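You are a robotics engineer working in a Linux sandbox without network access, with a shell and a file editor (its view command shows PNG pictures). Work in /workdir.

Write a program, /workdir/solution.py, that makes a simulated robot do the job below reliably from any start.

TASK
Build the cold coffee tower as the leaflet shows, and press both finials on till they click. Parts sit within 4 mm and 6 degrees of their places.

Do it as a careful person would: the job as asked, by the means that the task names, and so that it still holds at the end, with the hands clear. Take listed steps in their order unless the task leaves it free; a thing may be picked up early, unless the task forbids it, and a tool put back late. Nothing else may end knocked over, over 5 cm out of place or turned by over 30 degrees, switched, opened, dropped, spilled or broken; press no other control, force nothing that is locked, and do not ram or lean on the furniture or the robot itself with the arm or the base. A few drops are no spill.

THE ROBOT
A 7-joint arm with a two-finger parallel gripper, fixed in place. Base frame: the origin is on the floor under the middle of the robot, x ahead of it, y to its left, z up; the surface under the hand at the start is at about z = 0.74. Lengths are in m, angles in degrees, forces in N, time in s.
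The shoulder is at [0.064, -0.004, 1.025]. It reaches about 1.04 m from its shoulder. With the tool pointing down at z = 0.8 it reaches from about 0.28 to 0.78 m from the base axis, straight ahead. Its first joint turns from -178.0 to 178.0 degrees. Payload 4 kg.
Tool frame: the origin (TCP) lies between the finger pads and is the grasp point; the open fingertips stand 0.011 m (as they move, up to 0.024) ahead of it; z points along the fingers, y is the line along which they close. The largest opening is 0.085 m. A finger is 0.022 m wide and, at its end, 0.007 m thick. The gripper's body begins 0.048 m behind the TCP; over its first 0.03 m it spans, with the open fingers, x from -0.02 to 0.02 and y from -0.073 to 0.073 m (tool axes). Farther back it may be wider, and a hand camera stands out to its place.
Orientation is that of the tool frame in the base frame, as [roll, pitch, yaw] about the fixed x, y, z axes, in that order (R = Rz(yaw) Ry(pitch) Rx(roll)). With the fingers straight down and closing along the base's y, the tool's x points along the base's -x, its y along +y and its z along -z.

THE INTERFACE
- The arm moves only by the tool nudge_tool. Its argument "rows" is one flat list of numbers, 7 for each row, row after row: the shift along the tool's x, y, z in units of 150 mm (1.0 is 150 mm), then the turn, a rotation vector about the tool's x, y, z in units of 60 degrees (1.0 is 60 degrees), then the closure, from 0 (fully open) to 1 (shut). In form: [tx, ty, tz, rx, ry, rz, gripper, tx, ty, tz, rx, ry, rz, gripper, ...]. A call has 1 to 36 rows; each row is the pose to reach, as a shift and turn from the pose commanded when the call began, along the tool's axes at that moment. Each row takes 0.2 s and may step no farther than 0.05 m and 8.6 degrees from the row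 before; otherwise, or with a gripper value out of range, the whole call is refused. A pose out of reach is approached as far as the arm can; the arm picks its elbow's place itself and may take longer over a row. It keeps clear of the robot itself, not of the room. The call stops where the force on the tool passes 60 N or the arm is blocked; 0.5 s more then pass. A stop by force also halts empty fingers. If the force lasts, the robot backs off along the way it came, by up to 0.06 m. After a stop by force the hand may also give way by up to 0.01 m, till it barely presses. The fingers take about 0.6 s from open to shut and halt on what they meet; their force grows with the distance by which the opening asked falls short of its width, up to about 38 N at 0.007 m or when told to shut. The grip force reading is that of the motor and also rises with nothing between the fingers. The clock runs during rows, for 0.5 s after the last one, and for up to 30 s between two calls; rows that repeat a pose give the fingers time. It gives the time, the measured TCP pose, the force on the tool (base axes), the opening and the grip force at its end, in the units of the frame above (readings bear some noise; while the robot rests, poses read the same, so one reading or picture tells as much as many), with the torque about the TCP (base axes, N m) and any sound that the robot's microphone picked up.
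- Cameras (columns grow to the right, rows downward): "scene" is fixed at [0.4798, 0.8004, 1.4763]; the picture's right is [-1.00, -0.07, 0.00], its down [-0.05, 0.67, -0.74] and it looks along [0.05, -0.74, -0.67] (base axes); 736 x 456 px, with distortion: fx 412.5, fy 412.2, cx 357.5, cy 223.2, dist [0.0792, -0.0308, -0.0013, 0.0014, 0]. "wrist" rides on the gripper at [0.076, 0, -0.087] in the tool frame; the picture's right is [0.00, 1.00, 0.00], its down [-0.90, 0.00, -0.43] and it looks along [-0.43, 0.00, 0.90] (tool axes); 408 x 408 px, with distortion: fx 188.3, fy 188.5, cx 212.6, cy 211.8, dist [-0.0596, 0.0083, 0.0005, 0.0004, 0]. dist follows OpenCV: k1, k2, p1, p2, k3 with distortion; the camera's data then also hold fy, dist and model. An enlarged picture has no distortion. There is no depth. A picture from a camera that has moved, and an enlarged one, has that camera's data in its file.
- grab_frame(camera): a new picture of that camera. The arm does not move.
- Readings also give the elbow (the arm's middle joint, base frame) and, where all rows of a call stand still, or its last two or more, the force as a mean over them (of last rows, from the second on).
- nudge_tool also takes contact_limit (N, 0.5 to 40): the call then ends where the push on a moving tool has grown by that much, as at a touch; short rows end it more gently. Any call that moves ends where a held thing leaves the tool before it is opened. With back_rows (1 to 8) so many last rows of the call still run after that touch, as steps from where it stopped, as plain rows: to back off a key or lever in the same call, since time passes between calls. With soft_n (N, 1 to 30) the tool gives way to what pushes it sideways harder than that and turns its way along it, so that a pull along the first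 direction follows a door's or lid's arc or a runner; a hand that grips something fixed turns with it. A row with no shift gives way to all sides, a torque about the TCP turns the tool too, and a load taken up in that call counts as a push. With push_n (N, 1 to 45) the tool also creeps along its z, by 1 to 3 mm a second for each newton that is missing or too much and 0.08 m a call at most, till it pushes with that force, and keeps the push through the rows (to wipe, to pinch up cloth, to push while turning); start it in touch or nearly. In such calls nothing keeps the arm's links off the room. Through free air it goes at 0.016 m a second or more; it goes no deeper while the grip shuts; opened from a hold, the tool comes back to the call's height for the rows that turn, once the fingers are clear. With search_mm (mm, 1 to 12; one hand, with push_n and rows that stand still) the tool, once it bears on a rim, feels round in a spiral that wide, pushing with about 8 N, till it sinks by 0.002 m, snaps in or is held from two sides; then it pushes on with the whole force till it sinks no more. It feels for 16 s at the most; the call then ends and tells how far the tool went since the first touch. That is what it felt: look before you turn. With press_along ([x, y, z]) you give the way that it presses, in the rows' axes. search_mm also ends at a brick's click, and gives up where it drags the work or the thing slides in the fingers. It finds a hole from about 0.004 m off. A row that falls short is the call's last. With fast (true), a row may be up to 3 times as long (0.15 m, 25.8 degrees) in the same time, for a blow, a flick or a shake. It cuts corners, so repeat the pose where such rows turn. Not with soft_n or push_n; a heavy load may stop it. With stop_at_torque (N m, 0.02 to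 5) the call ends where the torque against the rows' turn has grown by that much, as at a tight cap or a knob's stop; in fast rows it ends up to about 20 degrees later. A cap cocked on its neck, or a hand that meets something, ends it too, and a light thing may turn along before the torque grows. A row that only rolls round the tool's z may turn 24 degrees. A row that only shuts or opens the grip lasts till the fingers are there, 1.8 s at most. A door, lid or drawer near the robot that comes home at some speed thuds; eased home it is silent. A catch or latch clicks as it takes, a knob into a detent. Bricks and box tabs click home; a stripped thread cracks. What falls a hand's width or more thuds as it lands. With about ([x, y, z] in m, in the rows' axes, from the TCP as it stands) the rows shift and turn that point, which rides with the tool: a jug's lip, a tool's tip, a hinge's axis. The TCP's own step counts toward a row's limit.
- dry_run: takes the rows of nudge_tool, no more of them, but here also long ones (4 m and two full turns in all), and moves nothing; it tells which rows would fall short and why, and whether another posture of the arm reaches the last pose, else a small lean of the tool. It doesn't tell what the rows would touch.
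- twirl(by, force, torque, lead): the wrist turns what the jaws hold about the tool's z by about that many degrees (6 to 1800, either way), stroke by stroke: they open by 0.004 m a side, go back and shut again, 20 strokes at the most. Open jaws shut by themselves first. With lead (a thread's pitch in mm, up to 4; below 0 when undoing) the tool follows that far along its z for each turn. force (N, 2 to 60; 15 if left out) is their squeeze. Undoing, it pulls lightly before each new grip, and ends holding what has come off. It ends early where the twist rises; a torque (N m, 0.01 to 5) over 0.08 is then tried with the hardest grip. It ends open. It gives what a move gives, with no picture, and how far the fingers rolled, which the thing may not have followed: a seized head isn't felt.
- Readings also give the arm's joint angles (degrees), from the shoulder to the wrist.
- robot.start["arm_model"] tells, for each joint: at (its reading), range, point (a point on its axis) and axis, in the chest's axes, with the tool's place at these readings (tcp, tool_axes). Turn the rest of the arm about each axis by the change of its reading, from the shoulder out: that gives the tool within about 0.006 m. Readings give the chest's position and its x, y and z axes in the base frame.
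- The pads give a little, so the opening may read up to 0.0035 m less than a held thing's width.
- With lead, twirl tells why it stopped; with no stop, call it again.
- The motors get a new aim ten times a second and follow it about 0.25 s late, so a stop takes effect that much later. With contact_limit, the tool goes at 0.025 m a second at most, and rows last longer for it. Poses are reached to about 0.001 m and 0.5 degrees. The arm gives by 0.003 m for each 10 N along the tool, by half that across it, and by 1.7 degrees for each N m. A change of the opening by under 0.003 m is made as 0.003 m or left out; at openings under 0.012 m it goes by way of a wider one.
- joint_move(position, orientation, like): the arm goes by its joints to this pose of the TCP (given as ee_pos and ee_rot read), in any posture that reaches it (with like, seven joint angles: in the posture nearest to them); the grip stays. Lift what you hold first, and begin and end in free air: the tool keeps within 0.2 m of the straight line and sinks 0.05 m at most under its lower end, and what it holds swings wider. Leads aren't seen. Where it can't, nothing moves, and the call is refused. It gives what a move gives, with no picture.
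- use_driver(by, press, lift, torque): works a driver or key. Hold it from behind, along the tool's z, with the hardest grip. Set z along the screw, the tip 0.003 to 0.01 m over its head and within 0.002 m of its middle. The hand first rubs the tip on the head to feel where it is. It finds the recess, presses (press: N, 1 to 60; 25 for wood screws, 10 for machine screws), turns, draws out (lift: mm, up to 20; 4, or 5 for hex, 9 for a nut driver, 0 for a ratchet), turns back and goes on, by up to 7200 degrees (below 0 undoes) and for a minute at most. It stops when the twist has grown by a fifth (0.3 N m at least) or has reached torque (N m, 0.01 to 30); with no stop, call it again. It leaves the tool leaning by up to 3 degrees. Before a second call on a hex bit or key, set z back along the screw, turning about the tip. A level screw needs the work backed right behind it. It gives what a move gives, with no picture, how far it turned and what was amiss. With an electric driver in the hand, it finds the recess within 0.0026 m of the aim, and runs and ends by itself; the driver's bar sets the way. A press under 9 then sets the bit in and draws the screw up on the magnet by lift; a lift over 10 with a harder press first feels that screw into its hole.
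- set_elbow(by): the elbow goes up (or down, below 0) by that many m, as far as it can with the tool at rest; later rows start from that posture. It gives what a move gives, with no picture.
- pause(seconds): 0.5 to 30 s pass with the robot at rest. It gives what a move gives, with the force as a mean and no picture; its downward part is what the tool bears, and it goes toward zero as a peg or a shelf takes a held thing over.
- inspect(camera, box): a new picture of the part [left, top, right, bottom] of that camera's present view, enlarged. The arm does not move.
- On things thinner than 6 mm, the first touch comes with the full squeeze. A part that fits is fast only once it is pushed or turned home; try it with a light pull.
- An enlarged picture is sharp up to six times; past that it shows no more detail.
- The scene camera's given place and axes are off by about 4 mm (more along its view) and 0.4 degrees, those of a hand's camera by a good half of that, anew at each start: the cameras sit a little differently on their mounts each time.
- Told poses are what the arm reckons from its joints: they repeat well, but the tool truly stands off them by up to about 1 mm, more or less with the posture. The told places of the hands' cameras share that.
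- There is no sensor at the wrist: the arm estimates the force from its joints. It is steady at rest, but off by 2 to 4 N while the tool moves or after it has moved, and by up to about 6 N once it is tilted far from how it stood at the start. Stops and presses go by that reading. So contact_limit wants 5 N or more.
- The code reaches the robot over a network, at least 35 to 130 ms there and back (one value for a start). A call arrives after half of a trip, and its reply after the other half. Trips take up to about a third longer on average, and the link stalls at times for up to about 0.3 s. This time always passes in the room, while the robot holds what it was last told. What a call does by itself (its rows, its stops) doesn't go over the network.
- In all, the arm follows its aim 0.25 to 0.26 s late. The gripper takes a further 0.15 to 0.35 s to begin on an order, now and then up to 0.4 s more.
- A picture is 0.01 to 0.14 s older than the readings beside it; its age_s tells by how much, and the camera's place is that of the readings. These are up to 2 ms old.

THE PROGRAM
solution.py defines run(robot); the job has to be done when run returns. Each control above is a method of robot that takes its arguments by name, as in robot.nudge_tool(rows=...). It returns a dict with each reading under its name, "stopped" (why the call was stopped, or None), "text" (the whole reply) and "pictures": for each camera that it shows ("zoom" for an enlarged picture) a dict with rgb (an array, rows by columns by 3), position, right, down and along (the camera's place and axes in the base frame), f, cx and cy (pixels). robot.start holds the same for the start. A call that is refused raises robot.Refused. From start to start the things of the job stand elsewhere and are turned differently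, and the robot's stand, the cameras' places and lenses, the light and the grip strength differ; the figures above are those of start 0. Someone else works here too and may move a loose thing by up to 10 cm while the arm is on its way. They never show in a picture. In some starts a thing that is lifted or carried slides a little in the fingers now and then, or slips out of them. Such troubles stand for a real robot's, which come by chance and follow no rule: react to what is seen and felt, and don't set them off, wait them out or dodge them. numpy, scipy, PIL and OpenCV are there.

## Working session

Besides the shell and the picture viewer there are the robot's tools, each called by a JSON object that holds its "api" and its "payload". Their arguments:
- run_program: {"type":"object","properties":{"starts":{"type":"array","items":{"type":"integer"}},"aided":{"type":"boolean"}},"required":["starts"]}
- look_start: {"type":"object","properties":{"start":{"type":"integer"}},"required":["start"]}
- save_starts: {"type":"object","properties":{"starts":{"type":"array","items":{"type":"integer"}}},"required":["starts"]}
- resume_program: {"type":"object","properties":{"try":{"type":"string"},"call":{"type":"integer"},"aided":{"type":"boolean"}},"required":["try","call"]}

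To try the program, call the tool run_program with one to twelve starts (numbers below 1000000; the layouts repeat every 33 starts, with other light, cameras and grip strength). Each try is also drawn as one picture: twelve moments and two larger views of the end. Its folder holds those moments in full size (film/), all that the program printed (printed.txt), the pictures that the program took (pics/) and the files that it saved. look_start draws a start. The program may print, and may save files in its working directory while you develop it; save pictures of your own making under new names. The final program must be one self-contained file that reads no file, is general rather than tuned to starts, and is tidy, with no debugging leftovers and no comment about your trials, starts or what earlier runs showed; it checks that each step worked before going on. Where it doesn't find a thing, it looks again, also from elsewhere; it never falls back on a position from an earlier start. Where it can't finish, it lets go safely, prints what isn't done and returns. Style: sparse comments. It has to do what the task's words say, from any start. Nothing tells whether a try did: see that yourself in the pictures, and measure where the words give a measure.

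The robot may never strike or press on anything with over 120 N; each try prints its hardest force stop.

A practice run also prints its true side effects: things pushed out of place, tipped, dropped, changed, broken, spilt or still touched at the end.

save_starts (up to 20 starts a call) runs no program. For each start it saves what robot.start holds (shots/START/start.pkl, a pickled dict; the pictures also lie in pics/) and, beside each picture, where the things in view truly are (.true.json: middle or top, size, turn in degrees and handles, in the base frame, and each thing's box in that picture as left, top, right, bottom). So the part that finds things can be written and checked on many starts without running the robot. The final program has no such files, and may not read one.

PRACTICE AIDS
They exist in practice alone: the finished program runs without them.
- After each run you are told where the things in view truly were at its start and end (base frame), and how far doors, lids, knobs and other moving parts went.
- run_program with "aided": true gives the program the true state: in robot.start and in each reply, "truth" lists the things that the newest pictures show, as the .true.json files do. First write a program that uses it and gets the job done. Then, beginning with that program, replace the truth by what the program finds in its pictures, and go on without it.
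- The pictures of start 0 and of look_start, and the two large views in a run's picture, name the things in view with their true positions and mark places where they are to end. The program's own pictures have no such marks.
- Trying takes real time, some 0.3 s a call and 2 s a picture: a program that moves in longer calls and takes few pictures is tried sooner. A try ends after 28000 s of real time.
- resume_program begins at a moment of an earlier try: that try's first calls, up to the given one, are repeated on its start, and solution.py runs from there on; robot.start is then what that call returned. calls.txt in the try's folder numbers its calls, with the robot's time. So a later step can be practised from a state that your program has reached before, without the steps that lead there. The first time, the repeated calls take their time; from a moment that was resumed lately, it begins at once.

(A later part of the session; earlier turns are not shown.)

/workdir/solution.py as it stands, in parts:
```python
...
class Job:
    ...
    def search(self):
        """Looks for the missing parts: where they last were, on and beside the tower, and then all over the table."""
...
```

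```bash
cd /workdir; sed -n 330,565p solution.py
```

```text
def likelihoods(rgb, tint):
    """For each pixel, the log of the chance that it shows each material."""
    x = shade(rgb * (TABLE_TINT / tint)).reshape(-1, 3)
    p = np.column_stack([((1 + ((x[:, None] - s) ** 2).sum(2) / 6) ** -4.5).mean(1) for s in SAMPLES]) + 1e-9
    return np.log(p / p.sum(1, keepdims=True) + 0.015).reshape(*rgb.shape[:2], -1).astype(np.float32)


# ---------------------------------------------------------------- pictures and edge fitting

def camera_frame(pic):
    axes = np.c_[pic['right'], pic['down'], pic['along']]
    return frame(Rotation.from_matrix(axes).as_matrix(), pic['position'])


class View:
    """An undistorted picture. `told` is the camera's place as read, `T` the place as corrected."""

    def __init__(self, pic, error=np.eye(4), gap=0.085, tint=None, held=None):
        self.rgb = np.ascontiguousarray(pic['rgb'][..., :3], np.uint8)
        self.f, self.c = pic['f'], np.array([pic['cx'], pic['cy']]) - 0.5
        self.size = np.array(self.rgb.shape[1::-1])
        self.told = camera_frame(pic)
        self.T = self.told @ error
        self.gap, self.held = gap, held
        self.tool = self.told @ inv(MOUNT)
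        self.tint = table_tint(self.rgb, tint)
        self.ll = None
        lab = cv2.cvtColor(cv2.GaussianBlur(self.rgb.astype(np.float32) / 255, (0, 0), 0.7), cv2.COLOR_RGB2Lab)
        lab[..., 1:] *= 1.5
        self.gx, self.gy = (cv2.Scharr(lab, -1, *d) / 32 for d in ((1, 0), (0, 1)))

    def likelihoods(self):
        if self.ll is None:
            half = cv2.resize(self.rgb, None, fx=0.5, fy=0.5, interpolation=cv2.INTER_AREA)
            self.ll = likelihoods(half, self.tint)
        return self.ll

    def pixels(self, p):
        """Picture coordinates of points given in the camera's frame."""
        return p[..., :2] / np.maximum(p[..., 2:], 1e-3) * self.f + self.c

    def inside(self, u, margin=2):
        return ((u > margin) & (u < self.size - 1 - margin)).all(-1)

    def crossings(self, u, n, reach):
        """Edges that cross the normals n within reach pixels of u: their offsets and strengths."""
        k = np.arange(-reach, reach + 1, dtype=float)
        at = (u[:, None] + n[:, None] * k[:, None]).astype(np.float32)
        gx, gy = (cv2.remap(g, at, None, cv2.INTER_LINEAR) for g in (self.gx, self.gy))
        across = ((gx * n[:, :1, None] + gy * n[:, 1:, None]) ** 2).sum(2)
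        square = across / ((gx ** 2 + gy ** 2).sum(2) + 1e-6)
        g = np.sqrt(across)
        a, b, c = g[:, :-2], g[:, 1:-1], g[:, 2:]
        peak = (b > a) & (b >= c)
        offset = k[1:-1] + np.where(peak, 0.5 * (a - c) / np.minimum(a - 2 * b + c, -1e-6), 0)
        return offset, peak * b / (b + 4) * np.minimum(b / 1.5, 1) * square[:, 1:-1] ** 6


def hidden(solids, eye, points, slack=0.6 * MM):
    rays = points - eye
    length = np.linalg.norm(rays, axis=1)
    out = np.zeros(len(points), bool)
    for s in solids:
        if not s.clear:
            out |= s.trace(eye, rays / length[:, None])[0] < length - slack
    return out


def outline(view, solids, T, screens=(), spacing=5):
    """The edges of solids at T (camera frame) that the view shows: points, pixels and normals."""
    eye = inv(T)[:3, 3]
    step = max(spacing * np.linalg.norm(eye) / view.f, 1.2 * MM)
    p, t = (np.vstack(a) for a in zip(*[s.edges(eye, step) for s in solids]))
    u = view.pixels(carry(T, p))
    d = view.pixels(carry(T, p + t * 1e-4)) - u
    keep = view.inside(u) & (np.linalg.norm(d, axis=1) > 0.25e-4 * view.f / np.linalg.norm(eye))
    keep[keep] = ~hidden(solids, eye, p[keep])
    for others, S in screens:
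        M = inv(S) @ view.T
        keep[keep] = ~hidden(others, M[:3, 3], carry(M @ T, p[keep]), 1.5 * MM)
    return p[keep], u[keep], unit(d[keep])[:, ::-1] * [1, -1]


def fit_edges(sightings, spread, reach=3 * MM):
    """Finds the parameters x that lay the models' edges on the pictures' edges.

    A sighting is (view, solids, place, screens), where place(x) is the model's pose in the
    camera's frame; spread is the prior's deviation for each parameter. Returns x and, for each
    sighting, how well its edges are borne out (0 to 1) and how many there are."""
    spread = np.asarray(spread, float)
    x = np.zeros(len(spread))
    support = [(0.0, 0)] * len(sightings)
    for blur in [reach * 0.55 ** i for i in range(8) if reach * 0.55 ** i > 0.3 * MM] + [0]:
        terms = []
        for i, (view, solids, place, screens) in enumerate(sightings):
            T = place(x)
            p, u, n = outline(view, solids, T, screens)
            if len(p) < 8:
                support[i] = (0.0, 0)
                continue
            sigma = max(0.8, blur * view.f / carry(T, p)[:, 2].mean())
            J = np.column_stack([((view.pixels(carry(place(x + 1e-5 * e), p)) - u) * n).sum(1) / 1e-5
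                                 for e in np.eye(len(x))])
            terms.append((i, J, sigma, *view.crossings(u, n, int(2.5 * sigma + 3))))
        dx = np.zeros(len(x))
        for _ in range(8):
            H, g = np.diag(spread ** -2), -x / spread ** 2
            for i, J, sigma, offset, strength in terms:
                w = strength * np.exp(-0.5 * ((offset - (J @ dx)[:, None]) / sigma) ** 2)
                support[i] = (float(w.max(1).mean()), len(w))
                total = w.sum(1)
                weight = total / (total + 0.25) / sigma ** 2 * 0.3
                H += J.T * weight @ J
                g += J.T @ (weight * (w * offset).sum(1) / (total + 1e-9))
            dx = np.linalg.solve(H, g)
        x = x + dx
    return x, support


# ---------------------------------------------------------------- the arm

MOUNT = frame(np.c_[EY, [-0.9026, 0, -0.4305], [-0.4305, 0, 0.9026]], [0.0755, 0, -0.0867])
OPEN = 0.085


def reading_pose(reading):
    return frame(Rotation.from_euler('xyz', reading['ee_rot'], degrees=True).as_matrix(), reading['ee_pos'])


def roll_pitch_yaw(T):
    yaw = np.arctan2(T[1, 0], T[0, 0])
    R = turn(EZ, -np.degrees(yaw)) @ T[:3, :3]
    return np.degrees([np.arctan2(-R[1, 2], R[1, 1]), np.arctan2(-R[2, 0], R[0, 0]), yaw]).tolist()


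class Kinematics:
    def __init__(self, start):
        model, chest = start['arm_model'], np.array(start['chest axes'])
        self.q0, self.limits = np.radians(model['at']), np.radians(model['range'])
        self.points = np.array(model['point']) @ chest + start['chest position']
        self.axes = unit(np.array(model['axis']) @ chest)
        self.T0 = reading_pose(start)
        self.K = np.array([np.cross(np.eye(3), a) for a in self.axes])

    def forward(self, q):
        """Tool poses, joint places and joint axes for rows of joint angles."""
        T = np.tile(np.eye(4), (len(q), 1, 1))
        places, axes = np.empty((2, len(q), 7, 3))
        for i, K in enumerate(self.K):
            R = T[:, :3, :3]
            places[:, i], axes[:, i] = R @ self.points[i] + T[:, :3, 3], R @ self.axes[i]
            d = (q[:, i] - self.q0[i])[:, None, None]
            T[:, :3, :3] = R @ (np.eye(3) + np.sin(d) * K + (1 - np.cos(d)) * (K @ K))
            T[:, :3, 3] = places[:, i] - T[:, :3, :3] @ self.points[i]
        return T @ self.T0, places, axes

    def solve(self, goals, seed=None):
        """Elbow-up joint angles for a stack of tool poses, and whether each is reached."""
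        if seed is None:
            q = np.tile(np.radians([0, 30, 0, 80, 0, 60, 0]), (len(goals), 1))
            wrist = goals[:, :3, 3] - 0.3 * goals[:, :3, 2]
            q[:, 0] = np.arctan2(wrist[:, 1], wrist[:, 0] - self.points[0, 0])
            D = np.swapaxes(self.forward(q)[0], 1, 2) @ goals
            q[:, 6] = -np.arctan2(D[:, 1, 0] - D[:, 0, 1], D[:, 0, 0] + D[:, 1, 1])
        else:
            q = np.broadcast_to(seed, (len(goals), 7)).copy()
        low, high = (self.limits + np.radians([4, -4])).T
        low[[3, 5]] = np.radians([12, 10])
        for i in range(24 if seed is None else 14):
            T, places, axes = self.forward(q)
            spin = Rotation.from_matrix(goals[:, :3, :3] @ np.swapaxes(T[:, :3, :3], 1, 2)).as_rotvec()
            error = np.hstack([goals[:, :3, 3] - T[:, :3, 3], 0.3 * spin])
            if seed is not None and np.abs(error).max() < 0.1 * MM:
                break
            J = np.concatenate([np.cross(axes, T[:, None, :3, 3] - places), 0.3 * axes], 2)
            Jt = np.swapaxes(J, 1, 2)
            pull = -0.3 * (seed is None and i < 16) * q * [0, 0, 1, 0, 0.1, 0, 0]
            rest = error[..., None] - Jt @ pull[..., None]
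            dq = pull + (J @ np.linalg.solve(Jt @ J + 3e-4 * np.eye(6), rest))[..., 0]
            q = q + dq / np.maximum(1, np.abs(dq).max(1, keepdims=True) / 0.4)
            if seed is None and i < 16:
                q[:, 6] = (q[:, 6] + np.pi) % (2 * np.pi) - np.pi
            q = np.clip(q, low, high)
        return q, np.linalg.norm(error, axis=1) < 1.5 * MM


def spaced(poses, step=0.045, turn_step=7.0):
    """Rows along a chain of poses, without its first, that speed up and slow down gently."""
    places, turns = np.array(poses)[:, :3, 3], Rotation.from_matrix(np.array(poses)[:, :3, :3])
    effort = np.maximum(np.linalg.norm(np.diff(places, axis=0), axis=1) / step,
                        np.degrees((turns[:-1].inv() * turns[1:]).magnitude()) / turn_step)
    s = np.r_[0, np.cumsum(effort + 1e-6)]
    paces = np.array([0.3])
    while paces.sum() < s[-1]:
        i = np.arange(1, len(paces) + 2)
        paces = np.minimum(1, 0.3 * np.minimum(i, i[::-1]))
    t = np.minimum(np.cumsum(paces) / paces.sum(), 1) * s[-1]
    return [frame(R, p) for R, p in zip(Slerp(s, turns)(t).as_matrix(), np.transpose([np.interp(t, s, c) for c in places.T]))]


def gaze(eye, direction, heading):
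    """The tool pose at which the camera looks from eye along direction, past the fingers."""
    z = unit(direction)
    x = unit(np.cross(z, heading))
    return frame(np.c_[x, np.cross(z, x), z] @ turn(EX, -16.5), eye) @ inv(MOUNT)


# ---------------------------------------------------------------- finding things

CELL = 5 * MM
CORNER = np.array([0.1, -0.8])
CELLS = (180, 320)
GROUND = np.indices(CELLS).transpose(1, 2, 0) * CELL + CORNER
LEVEL, LEVELS = 6 * MM, 26
STUBBY = ('funnel', 'valve', 'finial')
ROOM = [GREEN, PINE, WHITE, BLACK, GROUNDS, STEEL, PAPER]
RESTS = {'funnel': (0, 55, 90, 180), 'valve': (0, 52, 90, 180), 'beaker': (0, 47, 90, 180),
         'flask': (0, 56, 90, 180), 'lid': (0, 90, 143), 'disc': (0, 90), 'basket': (0, 85, 180), 'carafe': (0, 90, 180),
         'finial': (0, 90), 'leaflet': (60,), **{f'{size} post': (0, 90) for size in ('short', 'medium', 'long')}}
SHOULDER = {'funnel': 26 * MM, 'valve': 26 * MM, 'beaker': 15 * MM, 'flask': 14 * MM}


def cell_of(point):
    return tuple(np.clip((point[:2] - CORNER) / CELL, 0, np.subtract(CELLS, 1)).astype(int))


def cast(solids, T, eye, rays):
    """Distances and colours where rays from eye meet solids that stand at T."""
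    eye, rays = carry(inv(T), eye), rays @ T[:3, :3]
    t, colour = (np.array(a) for a in zip(*[s.trace(eye, rays) for s in solids]))
    return t.min(0), colour[t.argmin(0), np.arange(len(rays))]


def hand_solids(gap):
```

```bash
cd /workdir; cat dev/m6_plan.py dev/m7_move.py
```

```text
# ---------------------------------------------------------------- planning

# Where a part is gripped: width, lowest and highest point (mm).
BANDS = {'shelf': (56, 0, 12), 'short post': (22, 2, 50), 'medium post': (22, 2, 90), 'long post': (22, 2, 115),
         'carafe': (55.4, 5, 50), 'funnel': (51.2, 34, 52), 'beaker': (54, 16, 77), 'basket': (54.2, 45, 57),
         'disc': (54.8, 6, 15), 'finial': (22, 0, 21), 'valve': (45.2, 26, 48), 'flask': (58, 24, 80),
         'lid': (18, 14, 27), UPTURNED + 'disc': (54.8, 6, 15), UPTURNED + 'lid': (58, 7, 12),
         WEDGED + 'carafe': (40, 61, 72), WEDGED + 'funnel': (31.4, 17, 26), WEDGED + 'beaker': (31.6, 3, 15),
         WEDGED + 'basket': (46.2, 6, 45), WEDGED + 'valve': (31.2, 17, 26), WEDGED + 'flask': (31.6, 3, 14),
         WEDGED + 'lid': (58, 7, 12)}
LEANS = (0, 12, -12, 24, -24, 35, -35, 45, -45, 55, -55, 66, -66, 78, -78, 90, -90, 102, -102, 115, -115, 130, -130,
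         145, -145, 160, -160, 180)
ALLOWANCE = np.array([0, 0.5, 1, 1] * 2 + [4] * 6) * MM
# The arm's radius at eight places each along the upper arm, the forearm and the wrist.
GIRTH = np.interp(range(24), (5, 7, 8, 10, 13, 15, 16, 20), (60, 78, 78, 56, 54, 64, 64, 47)) * MM
# The camera mast on the robot's stand, and its head.
MAST = np.vstack([ring(12) * 0.022 + [-0.065, 0.155, z] for z in np.arange(0.75, 1.5, 0.02)]
                 + [Board((130, 110, 100), BLACK, at=(-45, 155, 1510)).skin(0.02)[0]])
STAND_OFF = 0.09
LIFT = 0.04
HOVER = 0.025


def width_of(kind):
    return BANDS[kind][0] * MM


def sag_of(kind):
    """How far a held part may slide down between the pads and still be held."""
    return np.clip(BANDS[kind][2] - BANDS[kind][1], 10, 35) * MM


@cache
def cloud(kind):
    return np.vstack([s.skin(2.5 * MM)[0] for s in SOLIDS[kind]])


def corners(boxes):
    return np.vstack([np.where(pick, boxes[:, 0], boxes[:, 1]) for pick in np.ndindex(2, 2, 2)])


def box_gap(points, boxes, allowance=ALLOWANCE):
    """The least distance between points and boxes, up to 15 mm."""
    points = points[points[:, 2] < boxes[:, 1, 2].max() + 0.015].T[:, None]
    low, high = boxes[:, 0].T[..., None], boxes[:, 1].T[..., None]
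    d = np.maximum(np.maximum(low - points, points - high), 0) ** 2
    return min(0.015, (np.sqrt((d[0] + d[1] + d[2]).min(1, initial=1)) - allowance).min())


@cache
def grasps(kind):
    """Ways to hold a part, best first: (cost, lean from its axis, the tool's pose in the part's frame,
    the outermost points that touch a pad)."""
    width, low, high = BANDS[kind]
    boxes = hand_boxes(width * MM)
    tip = boxes[0, 1, 2]
    flat, wider = kind == 'shelf', np.abs(SKIN[kind][0][:, 1]) > (width / 2 + 0.5) * MM
    xs = np.arange(-87, 88, 2) if flat else [0]
    face = np.array([(x, 0, z) for x in xs for z in np.arange(low + 0.25, high, 0.5)]) * MM
    sides = np.arange(-60, 61, 20) if flat else np.arange(-8, 9, 2 if width < 30 else 4)
    out = []
    for lean in LEANS[:7] if flat else LEANS:
        R = turn(EY, lean) @ np.diag([-1.0, 1, -1])
        for side in sides:
            longest, last = 0, np.inf
            for z in np.arange(high + 14, low - 14, -1.0) if abs(lean) <= 90 else np.arange(low - 14, high + 14, 1.0):
                G = frame(R, np.array([side, 0, z]) * MM - R[:, 2] * (tip - 0.011))
                p = carry(inv(G), face)
                p = p[(np.abs(p[:, 0]) < 0.0095) & (p[:, 2] < tip - 0.5 * MM) & (p[:, 2] > tip - 0.036)]
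                touch = len(p) * (0.05 if flat else 0.5)
                deeper = longest <= 29 and touch >= max(5, longest + (0.7 if touch < 12 else 2.5 if touch < 20 else 5))
                farther = abs(lean) >= 45 and touch >= max(12, longest - 1) and abs(z - last) >= 20
                if not (deeper or farther):
                    continue
                longest, last = touch, z
                body = carry(inv(G), SKIN[kind][0])
                if (box_gap(body, boxes[8:], 0) > 0.01 and box_gap(body, boxes[[2, 3, 6, 7]], 0) > 1.5 * MM
                        and box_gap(body[wider], boxes, 0) > 1.5 * MM):
                    ends = p[np.r_[p.argmin(0)[::2], p.argmax(0)[::2]]] - EZ * tip
                    cost = 8 / touch + abs(side) / (50 if flat else 25) + (abs(lean) / 60) ** 2 + 0.4 * (not deeper)
                    out.append((cost, lean, G, ends))
    return sorted(out, key=lambda g: g[0])


def leeway(ends, tools):
    """For each tool pose, how far the part could slide down between the pads before it left them."""
    down = unit(-tools[:, 2, [0, 2]] + 1e-6)
    sideways = (0.011 - np.sign(down[:, :1]) * ends[:, 0]) / np.abs(down[:, :1])
    return np.minimum(sideways, -ends[:, 2] / np.maximum(down[:, 1:], 1e-3)).max(1)


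def turns_of(kind, T):
    """The poses that look like T, the part being turned about its axis."""
    if kind == 'shelf':
        return np.array([T, T @ frame(turn(EZ, 180))])
    level = np.degrees(np.arctan2(T[2, 1], T[2, 0])) if 10 < angle(T[:3, 2], EZ) < 170 else 0
    return np.array([T @ frame(turn(EZ, level + a)) for a in range(0, 360, 15)])


def backed(T, by):
    return T @ frame(p=[0, 0, -by])


class Room:
    """The obstacles, and the paths and postures that keep clear of them."""

    def __init__(self, kinematics, things):
        self.kinematics, self.things = kinematics, things
        self.points = np.vstack([t.points for t in things] + [MAST])
        self.tree = cKDTree(self.points)
        self.near = {}

    def around(self, centre):
        key = tuple(np.round(centre, 2))
        if key not in self.near:
            far = np.linalg.norm(self.points - centre, axis=1)
            fine = [carry(t.T, cloud(t.kind)) for t in self.things if np.linalg.norm(t.points - centre, axis=1).min() < 0.07]
            self.near[key] = np.vstack([self.points[(far > 0.06) & (far < 0.32)]]
                                       + [p[np.linalg.norm(p - centre, axis=1) < 0.07] for p in fine])
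        return self.near[key]

    def access(self, T, part, aside=np.zeros(3)):
        """The hand's clearance when it comes open along its axis, grips the part at T, draws it aside and
        leaves upward, and the opening for that."""
        width = width_of(part.kind)
        shut = hand_boxes(width)
        floor = (carry(T, corners(shut))[:, 2] - np.tile(2 * ALLOWANCE, 8)).min() - TABLE
        if floor < 0.3 * MM:
            return floor, OPEN
        points = carry(inv(T), self.around(carry(part.T, EZ * BANDS[part.kind][2] * MM)))
        clear = min(box_gap(points - s @ T[:3, :3], shut) for s in np.linspace(0, aside, 7 if aside.any() else 1))
        high = points[points @ T[2, :3] > -0.02] - aside @ T[:3, :3]
        for rise in (0.012, 0.025, 0.04, 0.06, 0.085) if clear > 0 and T[2, 2] > -0.99 else ():
            clear = min(clear, box_gap(high - rise * T[2, :3], shut))
        if clear < 0.3 * MM:
            return 0, OPEN
        for play in (14 * MM, 10 * MM, 7 * MM):
            boxes = hand_boxes(width + play)
            off_table = carry(T, corners(boxes))[:, 2].min() > TABLE
            boxes[:, 0, 2] -= STAND_OFF
            wide = box_gap(points, boxes) if off_table else 0
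            if wide > min(clear - MM, 4 * MM):
                break
        return min(clear, wide, floor if floor < 1.2 * MM else floor + 4 * MM), width + play

    def arm_clearance(self, places, T):
        s = np.linspace(0, 1, 8)[:, None, None]
        links = [(places[:, 1], places[:, 3]), (places[:, 3], places[:, 5]), (places[:, 5], T[:, :3, 3] - 0.2 * T[:, :3, 2])]
        spine = np.vstack([a + s * (b - a) for a, b in links])
        clear = self.tree.query(spine, distance_upper_bound=0.13)[0]
        return (np.minimum(clear, spine[..., 2] - TABLE).reshape(24, -1) - GIRTH[:, None]).min(0)

    def postures(self, poses):
        """Joint angles for tool poses, and a cost that is infinite where the arm can't go."""
        q, ok = self.kinematics.solve(poses)
        T, places, _ = self.kinematics.forward(q)
        d = np.degrees(q)
        strain = [(np.abs(d[:, 6]) - 145) / 20, (35 - d[:, 3]) / 20, (d[:, 3] - 132) / 10, (30 - d[:, 5]) / 15,
                  (d[:, 5] - 105) / 10, (np.abs(d[:, 4]) - 50) / 60, (np.abs(d[:, 2]) - 8) / 10]
        clear = self.arm_clearance(places, T)
        cost = (np.maximum(0, strain) ** 2).sum(0) + np.maximum(0, 0.04 - clear) / 0.03
        return q, np.where(ok & (clear > 0.012) & (self.self_clearance(T) > 0.02), cost, np.inf)

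    def self_clearance(self, T):
        hand = np.einsum('nij,kj->nki', T[:, :3, :3], corners(hand_boxes(OPEN))) + T[:, None, :3, 3]
        return np.linalg.norm(hand[..., :2] - self.kinematics.points[0, :2], axis=2).min(1) - 0.075

    def clearances(self, q, gap, load=np.zeros((0, 3)), sag=0):
        """For rows of joint angles: the distance to the nearest obstacle, and the height over the table.
        The load counts too where it would hang after sliding down by `sag`, but may then pass closer."""
        T, places, _ = self.kinematics.forward(q)
        points = np.vstack([hand_points(round(gap, 2)), load])
        points = points @ np.swapaxes(T[:, :3, :3], 1, 2) + T[:, None, :3, 3]
        clear = [self.tree.query(points, distance_upper_bound=0.032)[0].min(1),
                 self.arm_clearance(places, T), self.self_clearance(T)]
        if sag:
            clear.append(self.tree.query(points[:, -len(load):] - EZ * sag, distance_upper_bound=0.018)[0].min(1) + 0.014)
        return np.min(clear, 0), points[..., 2].min(1) - TABLE

    def route(self, A, qa, B, qb, gap, held=None, careful=True):
        """A clear way from A to B, or None: where a straight move out of A ends, the postures to swing through,
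        and where a straight move into B begins. Where it can be done, a held thing (its pose given in the tool's
        frame) has room to slide, and is kept upright if it is so at both ends."""
        solve, forward = self.kinematics.solve, self.kinematics.forward
        load = held.points[::5] if held else np.zeros((0, 3))
        sag = sag_of(held.kind) if held and careful else 0
        level = sag and max(angle((T @ held.T)[:3, 2], EZ) for T in (A, B)) < 10
        clear_ends, high_ends = self.clearances(np.array([qa, qb]), gap, load, sag)

        def passable(poses, q):
            gone = np.linalg.norm(poses[:, :3, 3] - np.array([A, B])[:, None, :3, 3], axis=2)
            clear, high = self.clearances(q, gap, load, sag)
            need = (0.7 * clear_ends.clip(0, 0.03)[:, None] + 0.2 * np.maximum(0, gone - 0.05)).min(0)
            floor = (high_ends[:, None] - 0.01 + 0.5 * np.maximum(0, gone - 0.03)).min(0)
            return ((clear >= np.minimum(need, 0.03) - MM) & (high >= np.minimum(floor, 0.11))).all()

        def exits(T, q):
            out = [(0, T, q)]
            inward = -unit(T[:3, 3] * [1, 1, 0])
            for way in (EZ, unit(EZ + 0.6 * inward), unit(0.5 * EZ - T[:3, 2])):
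                poses = np.array([shifted(T, way * d) for d in np.arange(0, 0.37, 0.015)])
                qs, ok = solve(poses, q)
                for n in (4, 8, 13, 18, 24):
                    if not (ok[1:n + 1].all() and np.abs(qs[n] - q).max() < 1.3 and passable(poses[:n + 1], qs[:n + 1])):
                        break
                    out.append((n * 0.015 + 0.03, poses[n], qs[n]))
            return out

        def divided(knots, pace):
            pieces = [np.linspace(a, b, 2 + int(np.abs(b - a).max() / pace))[1:] for a, b in zip(knots, knots[1:])]
            return np.vstack([knots[0], *pieces])

        def swept(q0, q1):
            knots = [q0, q1]
            if level and (forward(divided(knots, 0.1))[0] @ held.T)[:, 2, 2].min() < 0.98:
                knots = divided(knots, 0.6)
                poses = forward(knots)[0]
                poses[1:-1, :3, :3] = np.reshape([swing((T @ held.T)[:3, 2], EZ) @ T[:3, :3] for T in poses[1:-1]], (-1, 3, 3))
                knots, ok = solve(poses, knots)
                if not ok.all() or np.abs(np.diff(knots, axis=0)).max() > 1.1:
                    return None
            q = divided(knots, 0.035)
            poses = forward(q)[0]
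            return list(knots[1:]) if passable(poses[::4], q[::4]) and passable(poses, q) else None

        def span(q0, q1):
            return np.linalg.norm((q1 - q0) * [0.5, 0.5, 0.3, 0.4, 0.3, 0.3, 0.15])

        if knots := swept(qa, qb):
            return A, knots, B
        starts, ends = exits(A, qa), exits(B, qb)
        pairs = sorted(((a, b) for a in starts for b in ends), key=lambda p: p[0][0] + p[1][0] + span(p[0][2], p[1][2]))
        for a, b in pairs[:40] + pairs[40::3]:
            if knots := swept(a[2], b[2]):
                return a[1], knots, b[1]
        down = np.diag([-1.0, 1, -1])
        stops = [frame(turn(EZ, heading) @ turn(EY, -lean) @ down @ turn(EZ, 180), turn(EZ, heading) @ [r, 0, z])
                 for heading in range(-60, 61, 20) for r, z, lean in ((0.36, 1.0, 0), (0.36, 1.22, 0), (0.52, 1.25, 20))]
        qs, ok = solve(np.array(stops))
        qs[:, 6] = (qa[6] + qb[6]) / 2
        for q in sorted(qs[ok], key=lambda q: span(qa, q) + span(q, qb)):
            first, second = (sorted(options, key=lambda e: e[0] + span(e[2], q)) for options in (starts, ends))
            out = next(((T, knots) for _, T, q0 in first if (knots := swept(q0, q))), None)
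            back = out and next(((T, knots) for _, T, q1 in second if (knots := swept(q, q1))), None)
            if back:
                return out[0], out[1] + back[1], back[0]
        return self.route(A, qa, B, qb, gap, held, False) if sag and held.name != 'basket' else None

    def over(self, part):
        """The parts that stand or lean on the part, or hang over it."""
        own = part.points
        tree = cKDTree(own[:, :2])
        out = []
        for thing in self.things:
            if thing.kind in BANDS and thing.middle[2] > part.middle[2] + 3 * MM:
                d, i = tree.query(thing.points[:, :2], k=8, distance_upper_bound=3 * MM)
                above = np.isfinite(d) & (thing.points[:, 2:] > own[i.clip(0, len(own) - 1), 2] + 4 * MM)
                if above.any(1).sum() > 5:
                    out.append(thing)
        return out

    def way_out(self, part):
        """The shift by which the part has to be drawn aside before it can be lifted."""
        def freedom(aside):
            path = np.vstack([np.linspace(0, aside, 8)[1:], aside + EZ * LIFT / 2, aside + EZ * LIFT])
            gaps = self.tree.query(part.points[::3] + path[:, None], distance_upper_bound=0.04)[0].min(1).clip(0, 0.04)
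            return 5 * gaps.min() + gaps.mean()

        return max(ring(16) * 0.07 + EZ * 0.012, key=freedom) if self.over(part) else np.zeros(3)


@cache
def hand_points(gap):
    boxes = hand_boxes(gap)
    skins = [Board((b[1] - b[0]) / MM, BLACK, at=np.r_[b[:, :2].mean(0), b[0, 2]] / MM).skin(0.025)[0] for b in boxes]
    return np.vstack(skins + [corners(boxes)])


Plan = namedtuple('Plan', 'cost part pose q opening')


def workable(room, tools, rise):
    """Joint angles and costs for tool poses at which a part is taken or set down."""
    raised = tools.copy()
    raised[:, 2, 3] += rise
    q, strain = room.postures(np.vstack([tools, raised, backed(tools, 0.035)]))
    q, strain = q.reshape(3, -1, 7), strain.reshape(3, -1).max(0)
    strain[np.ptp(q, axis=0).max(1) > 0.8] = np.inf
    return q[0], strain + 0.5 * (1 + tools[:, 2, 2]) ** 2


def plan_pick(room, part, goals, q_now, rise, ledge=-np.inf, bound=np.inf):
    """The best way to take the part so that it can be set at one of the goals, coming down by `rise`.
    The fingers stay above `ledge`, a height on the part."""
    sides = [turns_of(part.kind, part.T), np.vstack([turns_of(part.kind, g) for g in goals])]
    asides = room.way_out(part), np.zeros(3)
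    pads, reach, best = corners(hand_boxes(width_of(part.kind))[:2]), {}, None
    for cost, lean, G, ends in grasps(part.kind):
        if cost >= bound:
            break
        if carry(G, pads)[:, 2].min() < ledge + 1.2 * MM:
            continue
        if lean not in reach:
            reach[lean] = [workable(room, side @ G, lift) for side, lift in zip(sides, (LIFT, rise))]
        (qa, a), (qb, b) = reach[lean]
        a, b = (c + weight / (1 + leeway(ends, side @ G) / MM) for c, side, weight in zip((a, b), sides, (9, 3)))
        total = (cost + (a + 0.08 * np.abs(qa - q_now).max(1))[:, None] + b
                 + 0.08 * np.abs(qa[:, None] - qb).max(2))
        openings = [{}, {}]
        while total.min() < bound:
            i, j = np.unravel_index(total.argmin(), total.shape)
            if i in openings[0] and j in openings[1]:
                q, ok = room.kinematics.solve(np.array([sides[0][i], sides[1][j]]) @ G, np.array([qa[i], qb[j]]))
                if ok.all():
                    bound = total[i, j]
                    best = Plan(bound, part, sides[0][i] @ G, q[0], openings[0][i])
                total[i, j] = np.inf
                continue
            side, k = (0, i) if i not in openings[0] else (1, j)
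            clear, openings[side][k] = room.access(sides[side][k] @ G, Thing(part.kind, sides[side][k]), asides[side])
            extra = np.inf if clear < 1.2 * MM else 2.5 * MM / clear - 0.16
            total[(k, slice(None)) if side == 0 else (slice(None), k)] += extra
    return best


def plan_place(room, held, goals, q_now, rise):
    """Ways to set the held part (its pose given in the tool's frame) at one of the goals, best first."""
    ends = np.vstack([turns_of(held.kind, g) for g in goals])
    tools = ends @ inv(held.T)
    q, cost = workable(room, tools, rise)
    cost += 0.08 * np.abs(q - q_now).max(1)
    plans = []
    for i in np.argsort(cost)[:np.isfinite(cost).sum()]:
        part = Thing(held.kind, ends[i])
        clear, opening = room.access(tools[i], part)
        if clear > 0.3 * MM:
            plans.append(Plan(cost[i] + 2.5 * MM / clear, part, tools[i], q[i], opening))
        if len(plans) == 12:
            break
    return sorted(plans, key=lambda p: p.cost)


def plan_roll(room, part, way):
    """Ways to roll a lying part, best first: the pose at which the shut fingertips bear on it, its joint angles,
    and the stroke."""
    boxes, axis = hand_boxes(0), np.cross(EZ, way)
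    centre = carry(part.T, EZ * np.mean(BANDS[part.kind][1:]) * MM)
    options = []
    for lean, side, yaw in product((0, 15, 30), (0, 20, -20, 40, -40), range(0, 360, 30)):
        along, _, normal = (turn(axis, lean) @ np.c_[way, axis, EZ]).T
        R = turn(along, side) @ np.c_[along, -axis, -normal] @ turn(EZ, yaw)
        tips = corners(boxes[[0, 4]]) @ R.T
        sole = tips[tips @ normal < (tips @ normal).min() + 0.3 * MM]
        half = np.ptp(sole @ along) / 2 - 4 * MM
        for start in (half, 0) if half > 3 * MM else ():
            touch = frame(R, centre + normal * width_of(part.kind) / 2 - sole.mean(0) - along * start)
            options.append((touch, (start + half) * (way + along), (lean + abs(side)) / 20 + 0.02 / (start + half)))
    touches, strokes, cost = (np.array(a) for a in zip(*options))
    q, strain = workable(room, touches, HOVER)
    cost += strain
    for i in np.argsort(cost)[:np.isfinite(cost).sum()]:
        ends = [touches[i], shifted(touches[i], strokes[i])]
        poses = np.array(ends + [backed(T, 0.035) for T in ends])
        if (all(box_gap(carry(inv(T), room.around(centre)), boxes) > 1.5 * MM
                and carry(T, corners(boxes))[:, 2].min() > TABLE + 5 * MM for T in poses)
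                and room.kinematics.solve(poses, q[i])[1].all()):
            yield touches[i], q[i], strokes[i]
# ---------------------------------------------------------------- moving

class Trouble(Exception):
    """Something didn't go as planned."""


class Refusal(Trouble):
    """The robot would not make a move."""


class Stuck(Exception):
    """The job can't be finished."""


class Arm:
    """`pose` is the tool's pose as measured; `aim` is the one commanded, from which rows are reckoned."""

    def __init__(self, robot):
        self.robot, self.kinematics = robot, Kinematics(robot.start)
        self.lens = robot.start['pictures']['wrist']
        self.opening, self.clicked = OPEN, False
        self.note(robot.start)

    def note(self, reading):
        self.pose = self.aim = reading_pose(reading)
        self.joints = np.radians(reading['joint angles'])
        self.gap, self.stopped = reading['finger_gap'], reading['stopped']
        self.clicked |= any(sound in reading['text'].partition('heard:')[2] for sound in ('snap', 'click'))
        self.force = np.array(reading['ft_force']); D.reading(reading)  #D

    @property
    def q(self):
        """The joint angles at which the model's tool stands where the true one does."""
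        q, ok = self.kinematics.solve(self.pose[None], self.joints)
        return q[0] if ok[0] else self.joints

    def is_off(self, P, distance, degrees):
        return np.greater(apart(self.pose, P), (distance, degrees)).any()

    def call(self, control, goal, **arguments):
        try:
            self.note(control(**arguments))
        except self.robot.Refused as refusal:
            raise Refusal(f'a move was refused: {refusal}') from None
        if not self.stopped and 'contact_limit' in arguments:
            self.aim = goal
        elif not self.stopped and not self.is_off(goal, 1.3 * MM, 0.7):
            self.aim = goal @ twist(0.4 * untwist(inv(goal) @ self.pose))
        D.sent(self, goal, arguments)  #D

    def send(self, poses, **options):
        rows = []
        for P in poses:
            x = untwist(inv(self.aim) @ P)
            rows += [*x[:3] / 0.15, *np.degrees(x[3:]) / 60, 1 - min(self.opening / OPEN, 1)]
        self.call(self.robot.nudge_tool, poses[-1], rows=[float(v) for v in rows], **options)

    def check_arrival(self, P):
        if self.stopped or self.is_off(P, 4.5 * MM, 1.3):
            raise Trouble(self.stopped or 'the arm fell short')

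    def follow(self, rows):
        for i in range(0, len(rows), 36):
            self.send(rows[i:i + 36])
            self.check_arrival(rows[i:i + 36][-1])

    def move(self, *poses, step=0.045):
        """Goes straight from pose to pose."""
        self.follow([P for leg in zip((self.aim, *poses), poses) for P in spaced(leg, step)])

    def swing(self, q, T=None):
        """Moves the joints evenly to the posture q, with the tool ending at T. Rows let the elbow wander,
        so they serve only for short stretches on which the move by joints is refused."""
        start = self.q
        path = self.kinematics.forward(np.linspace(start, q, 9))[0]
        places, T = path[:, :3, 3], path[-1] if T is None else T
        stray = np.linalg.norm(places - np.linspace(places[0], places[-1], 9), axis=1).max()
        if stray < 0.15 and places[:, 2].min() > places[[0, -1], 2].min() - 0.035:
            try:
                self.call(self.robot.joint_move, T, position=T[:3, 3].tolist(), orientation=roll_pitch_yaw(T),
                          like=np.degrees(q).tolist())
                return self.check_arrival(T)
            except Refusal:
                D.log('REFUSED', np.degrees(start).round(), np.degrees(q).round(), T[:3, 3].round(3))  #D
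                if np.abs(q - start).max() < 0.5:
                    return self.follow(spaced([self.aim, *path[1:-1], T], 0.035, 5))
        self.swing((start + q) / 2)
        self.swing(q, T)

    def feel(self, P, limit=8, step=3 * MM):
        """Goes slowly to P, or until something is touched."""
        self.send(spaced([self.aim, P], max(step, apart(self.aim, P)[0] / 30))[:36], contact_limit=limit)

    def grip(self, opening):
        self.opening = opening
        self.send([self.aim])

    def picture(self, box):
        reading = self.robot.inspect(camera='wrist', box=[int(v) for v in box])
        D.truth(reading)  #D
        return reading['pictures']['zoom']

    def box_for(self, points, margin):
        """The part of the hand camera's view that takes in the points, with a margin (m) round them."""
        p = carry(inv(self.pose @ MOUNT), points)
        x = (p[:, :2] / np.maximum(p[:, 2:], 0.02)).clip(-1.3, 1.3)
        u = x * (1 + self.lens['dist'][0] * (x ** 2).sum(1, keepdims=True)) * self.lens['f'] + [self.lens['cx'], self.lens['cy']]
        size = self.lens['rgb'].shape[0]
        low, high = u.min(0).clip(0, size), u.max(0).clip(0, size)
        half = int(np.clip((high - low).max() / 2 + margin * self.lens['f'] / max(p[:, 2].mean(), 0.05), 36, size / 2))
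        middle = ((low + high) / 2).clip(half, size - half).astype(int)
        return [*(middle - half), *(middle + half)]
```

```bash
cd /workdir; cat > /tmp/unused.py <<'EOF'
import ast,collections,re
src=open('solution.py').read();t=ast.parse(src)
loads=collections.Counter(n.id for n in ast.walk(t) if isinstance(n,ast.Name) and isinstance(n.ctx,ast.Load))
attrs=collections.Counter(n.attr for n in ast.walk(t) if isinstance(n,ast.Attribute) and isinstance(n.ctx,ast.Load))
for n in ast.walk(t):
    if isinstance(n,(ast.FunctionDef,ast.ClassDef)) and not loads[n.name] and not attrs[n.name] and not n.name.startswith('__'): print('unused def',n.name)
    if isinstance(n,(ast.Import,ast.ImportFrom)):
        for a in n.names:
            if not loads[a.asname or a.name]: print('unused import',a.name)
    if isinstance(n,ast.Attribute) and isinstance(n.ctx,ast.Store) and not attrs[n.attr]: print('unused attr',n.attr)
for n in t.body:
    if isinstance(n,ast.Assign):
        for m in ast.walk(n):
            if isinstance(m,ast.Name) and isinstance(m.ctx,ast.Store) and not loads[m.id]: print('unused const',m.id)
for f in ast.walk(t):
    if isinstance(f,ast.FunctionDef):
        L={n.id for n in ast.walk(f) if isinstance(n,ast.Name) and isinstance(n.ctx,ast.Load)}
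        for n in ast.walk(f):
            if isinstance(n,ast.Name) and isinstance(n.ctx,ast.Store) and n.id not in L and n.id!='_': print('unused local',f.name,n.id)
        for a in f.args.args:
            if a.arg not in L and a.arg!='self': print('unused arg',f.name,a.arg)
print([(i+1,len(l)) for i,l in enumerate(src.splitlines()) if len(l)>125])
print([l for l in src.splitlines() if re.search(r'\bD\.|truth|#D',l)])
EOF
python3 /tmp/unused.py
```

```text
unused def run
unused arg edges eye
[(529, 126), (822, 129), (876, 133), (899, 136), (1150, 127), (1404, 129), (1535, 126), (2000, 128), (2028, 127)]
[]
```

```bash
cd /workdir; awk 'length>122{print NR": "$0}' solution.py; cat dev/ed.py
```

```text
529:     return [frame(R, p) for R, p in zip(Slerp(s, turns)(t).as_matrix(), np.transpose([np.interp(t, s, c) for c in places.T]))]
622:         shown = (x == u[..., 0]) & (y == u[..., 1]) & (np.linalg.norm(points - self.eye, axis=-1) < self.depth[y, x] + 0.004)
723:                 yield from (Thing(kind, board.T @ frame(p=[x, 0, 0.03 - SHOULDER[kind]])) for x, _ in board.solids[0].holes)
822:     fits = [refine(Thing(thing.kind, shifted(resting(thing.kind, tilt), spot)), views, others, FLAT * [1, 1, 0.1, 0.1, 0.1, 0.1])
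876:             ranked += [[np.inf, t, None, True] for t in stray_seeds(canvases, kinds, known + found, allowed, rng) if t.kind in BANDS]
899:                 if support > (0.2 if stray else 0.14) and (thing.kind not in BANDS or is_borne(thing, known + found) or region is None):
1049:             fine = [carry(t.T, cloud(t.kind)) for t in self.things if np.linalg.norm(t.points - centre, axis=1).min() < 0.07]
1080:         links = [(places[:, 1], places[:, 3]), (places[:, 3], places[:, 5]), (places[:, 5], T[:, :3, 3] - 0.2 * T[:, :3, 2])]
1150:                 poses[1:-1, :3, :3] = np.reshape([swing((T @ held.T)[:3, 2], EZ) @ T[:3, :3] for T in poses[1:-1]], (-1, 3, 3))
1404:         u = x * (1 + self.lens['dist'][0] * (x ** 2).sum(1, keepdims=True)) * self.lens['f'] + [self.lens['cx'], self.lens['cy']]
1535:         return self.held and (self.arm.gap < width_of(self.held.kind) - 5 * MM or 'left the tool' in (self.arm.stopped or ''))
1636:                          if sum(p.kind == t.kind and np.linalg.norm(p.middle - t.middle) < 0.015 for p in self.phantoms) < 2]
1710:         near = sorted((t for t in self.tower.values() if t not in parts), key=lambda t: cKDTree(t.points).query(centre)[0])
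1718:                                 for v, t in seen], [1.5 * MM, 1.5 * MM, 0.5 * MM, 0.01] + [play] * 2 * len(parts), 2.5 * MM)
1803:             q, ok = arm.kinematics.solve(np.array([shifted(arm.pose, shift * t) for t in np.linspace(0, 1, 9)]), arm.joints)
2000:         """Rolls a lying part away from what hems it in, or nearer, under the shut fingertips; tells whether there was a way."""
2028:             if goals and not self.burden(thing) and (plan := plan_pick(self.room(thing), thing, goals, self.arm.joints, LIFT)):
def sub(f,a,b):
    f=f'/workdir/dev/{f}.py';s=open(f).read();assert s.count(a)==1,(f,a,s.count(a));open(f,'w').write(s.replace(a,b))
def cut(f,a,b,new):
    f=f'/workdir/dev/{f}.py';s=open(f).read();assert s.count(a)==1,(f,a,s.count(a));i=s.index(a);j=s.index(b,i) if b else len(s);open(f,'w').write(s[:i]+new+s[j:])
```

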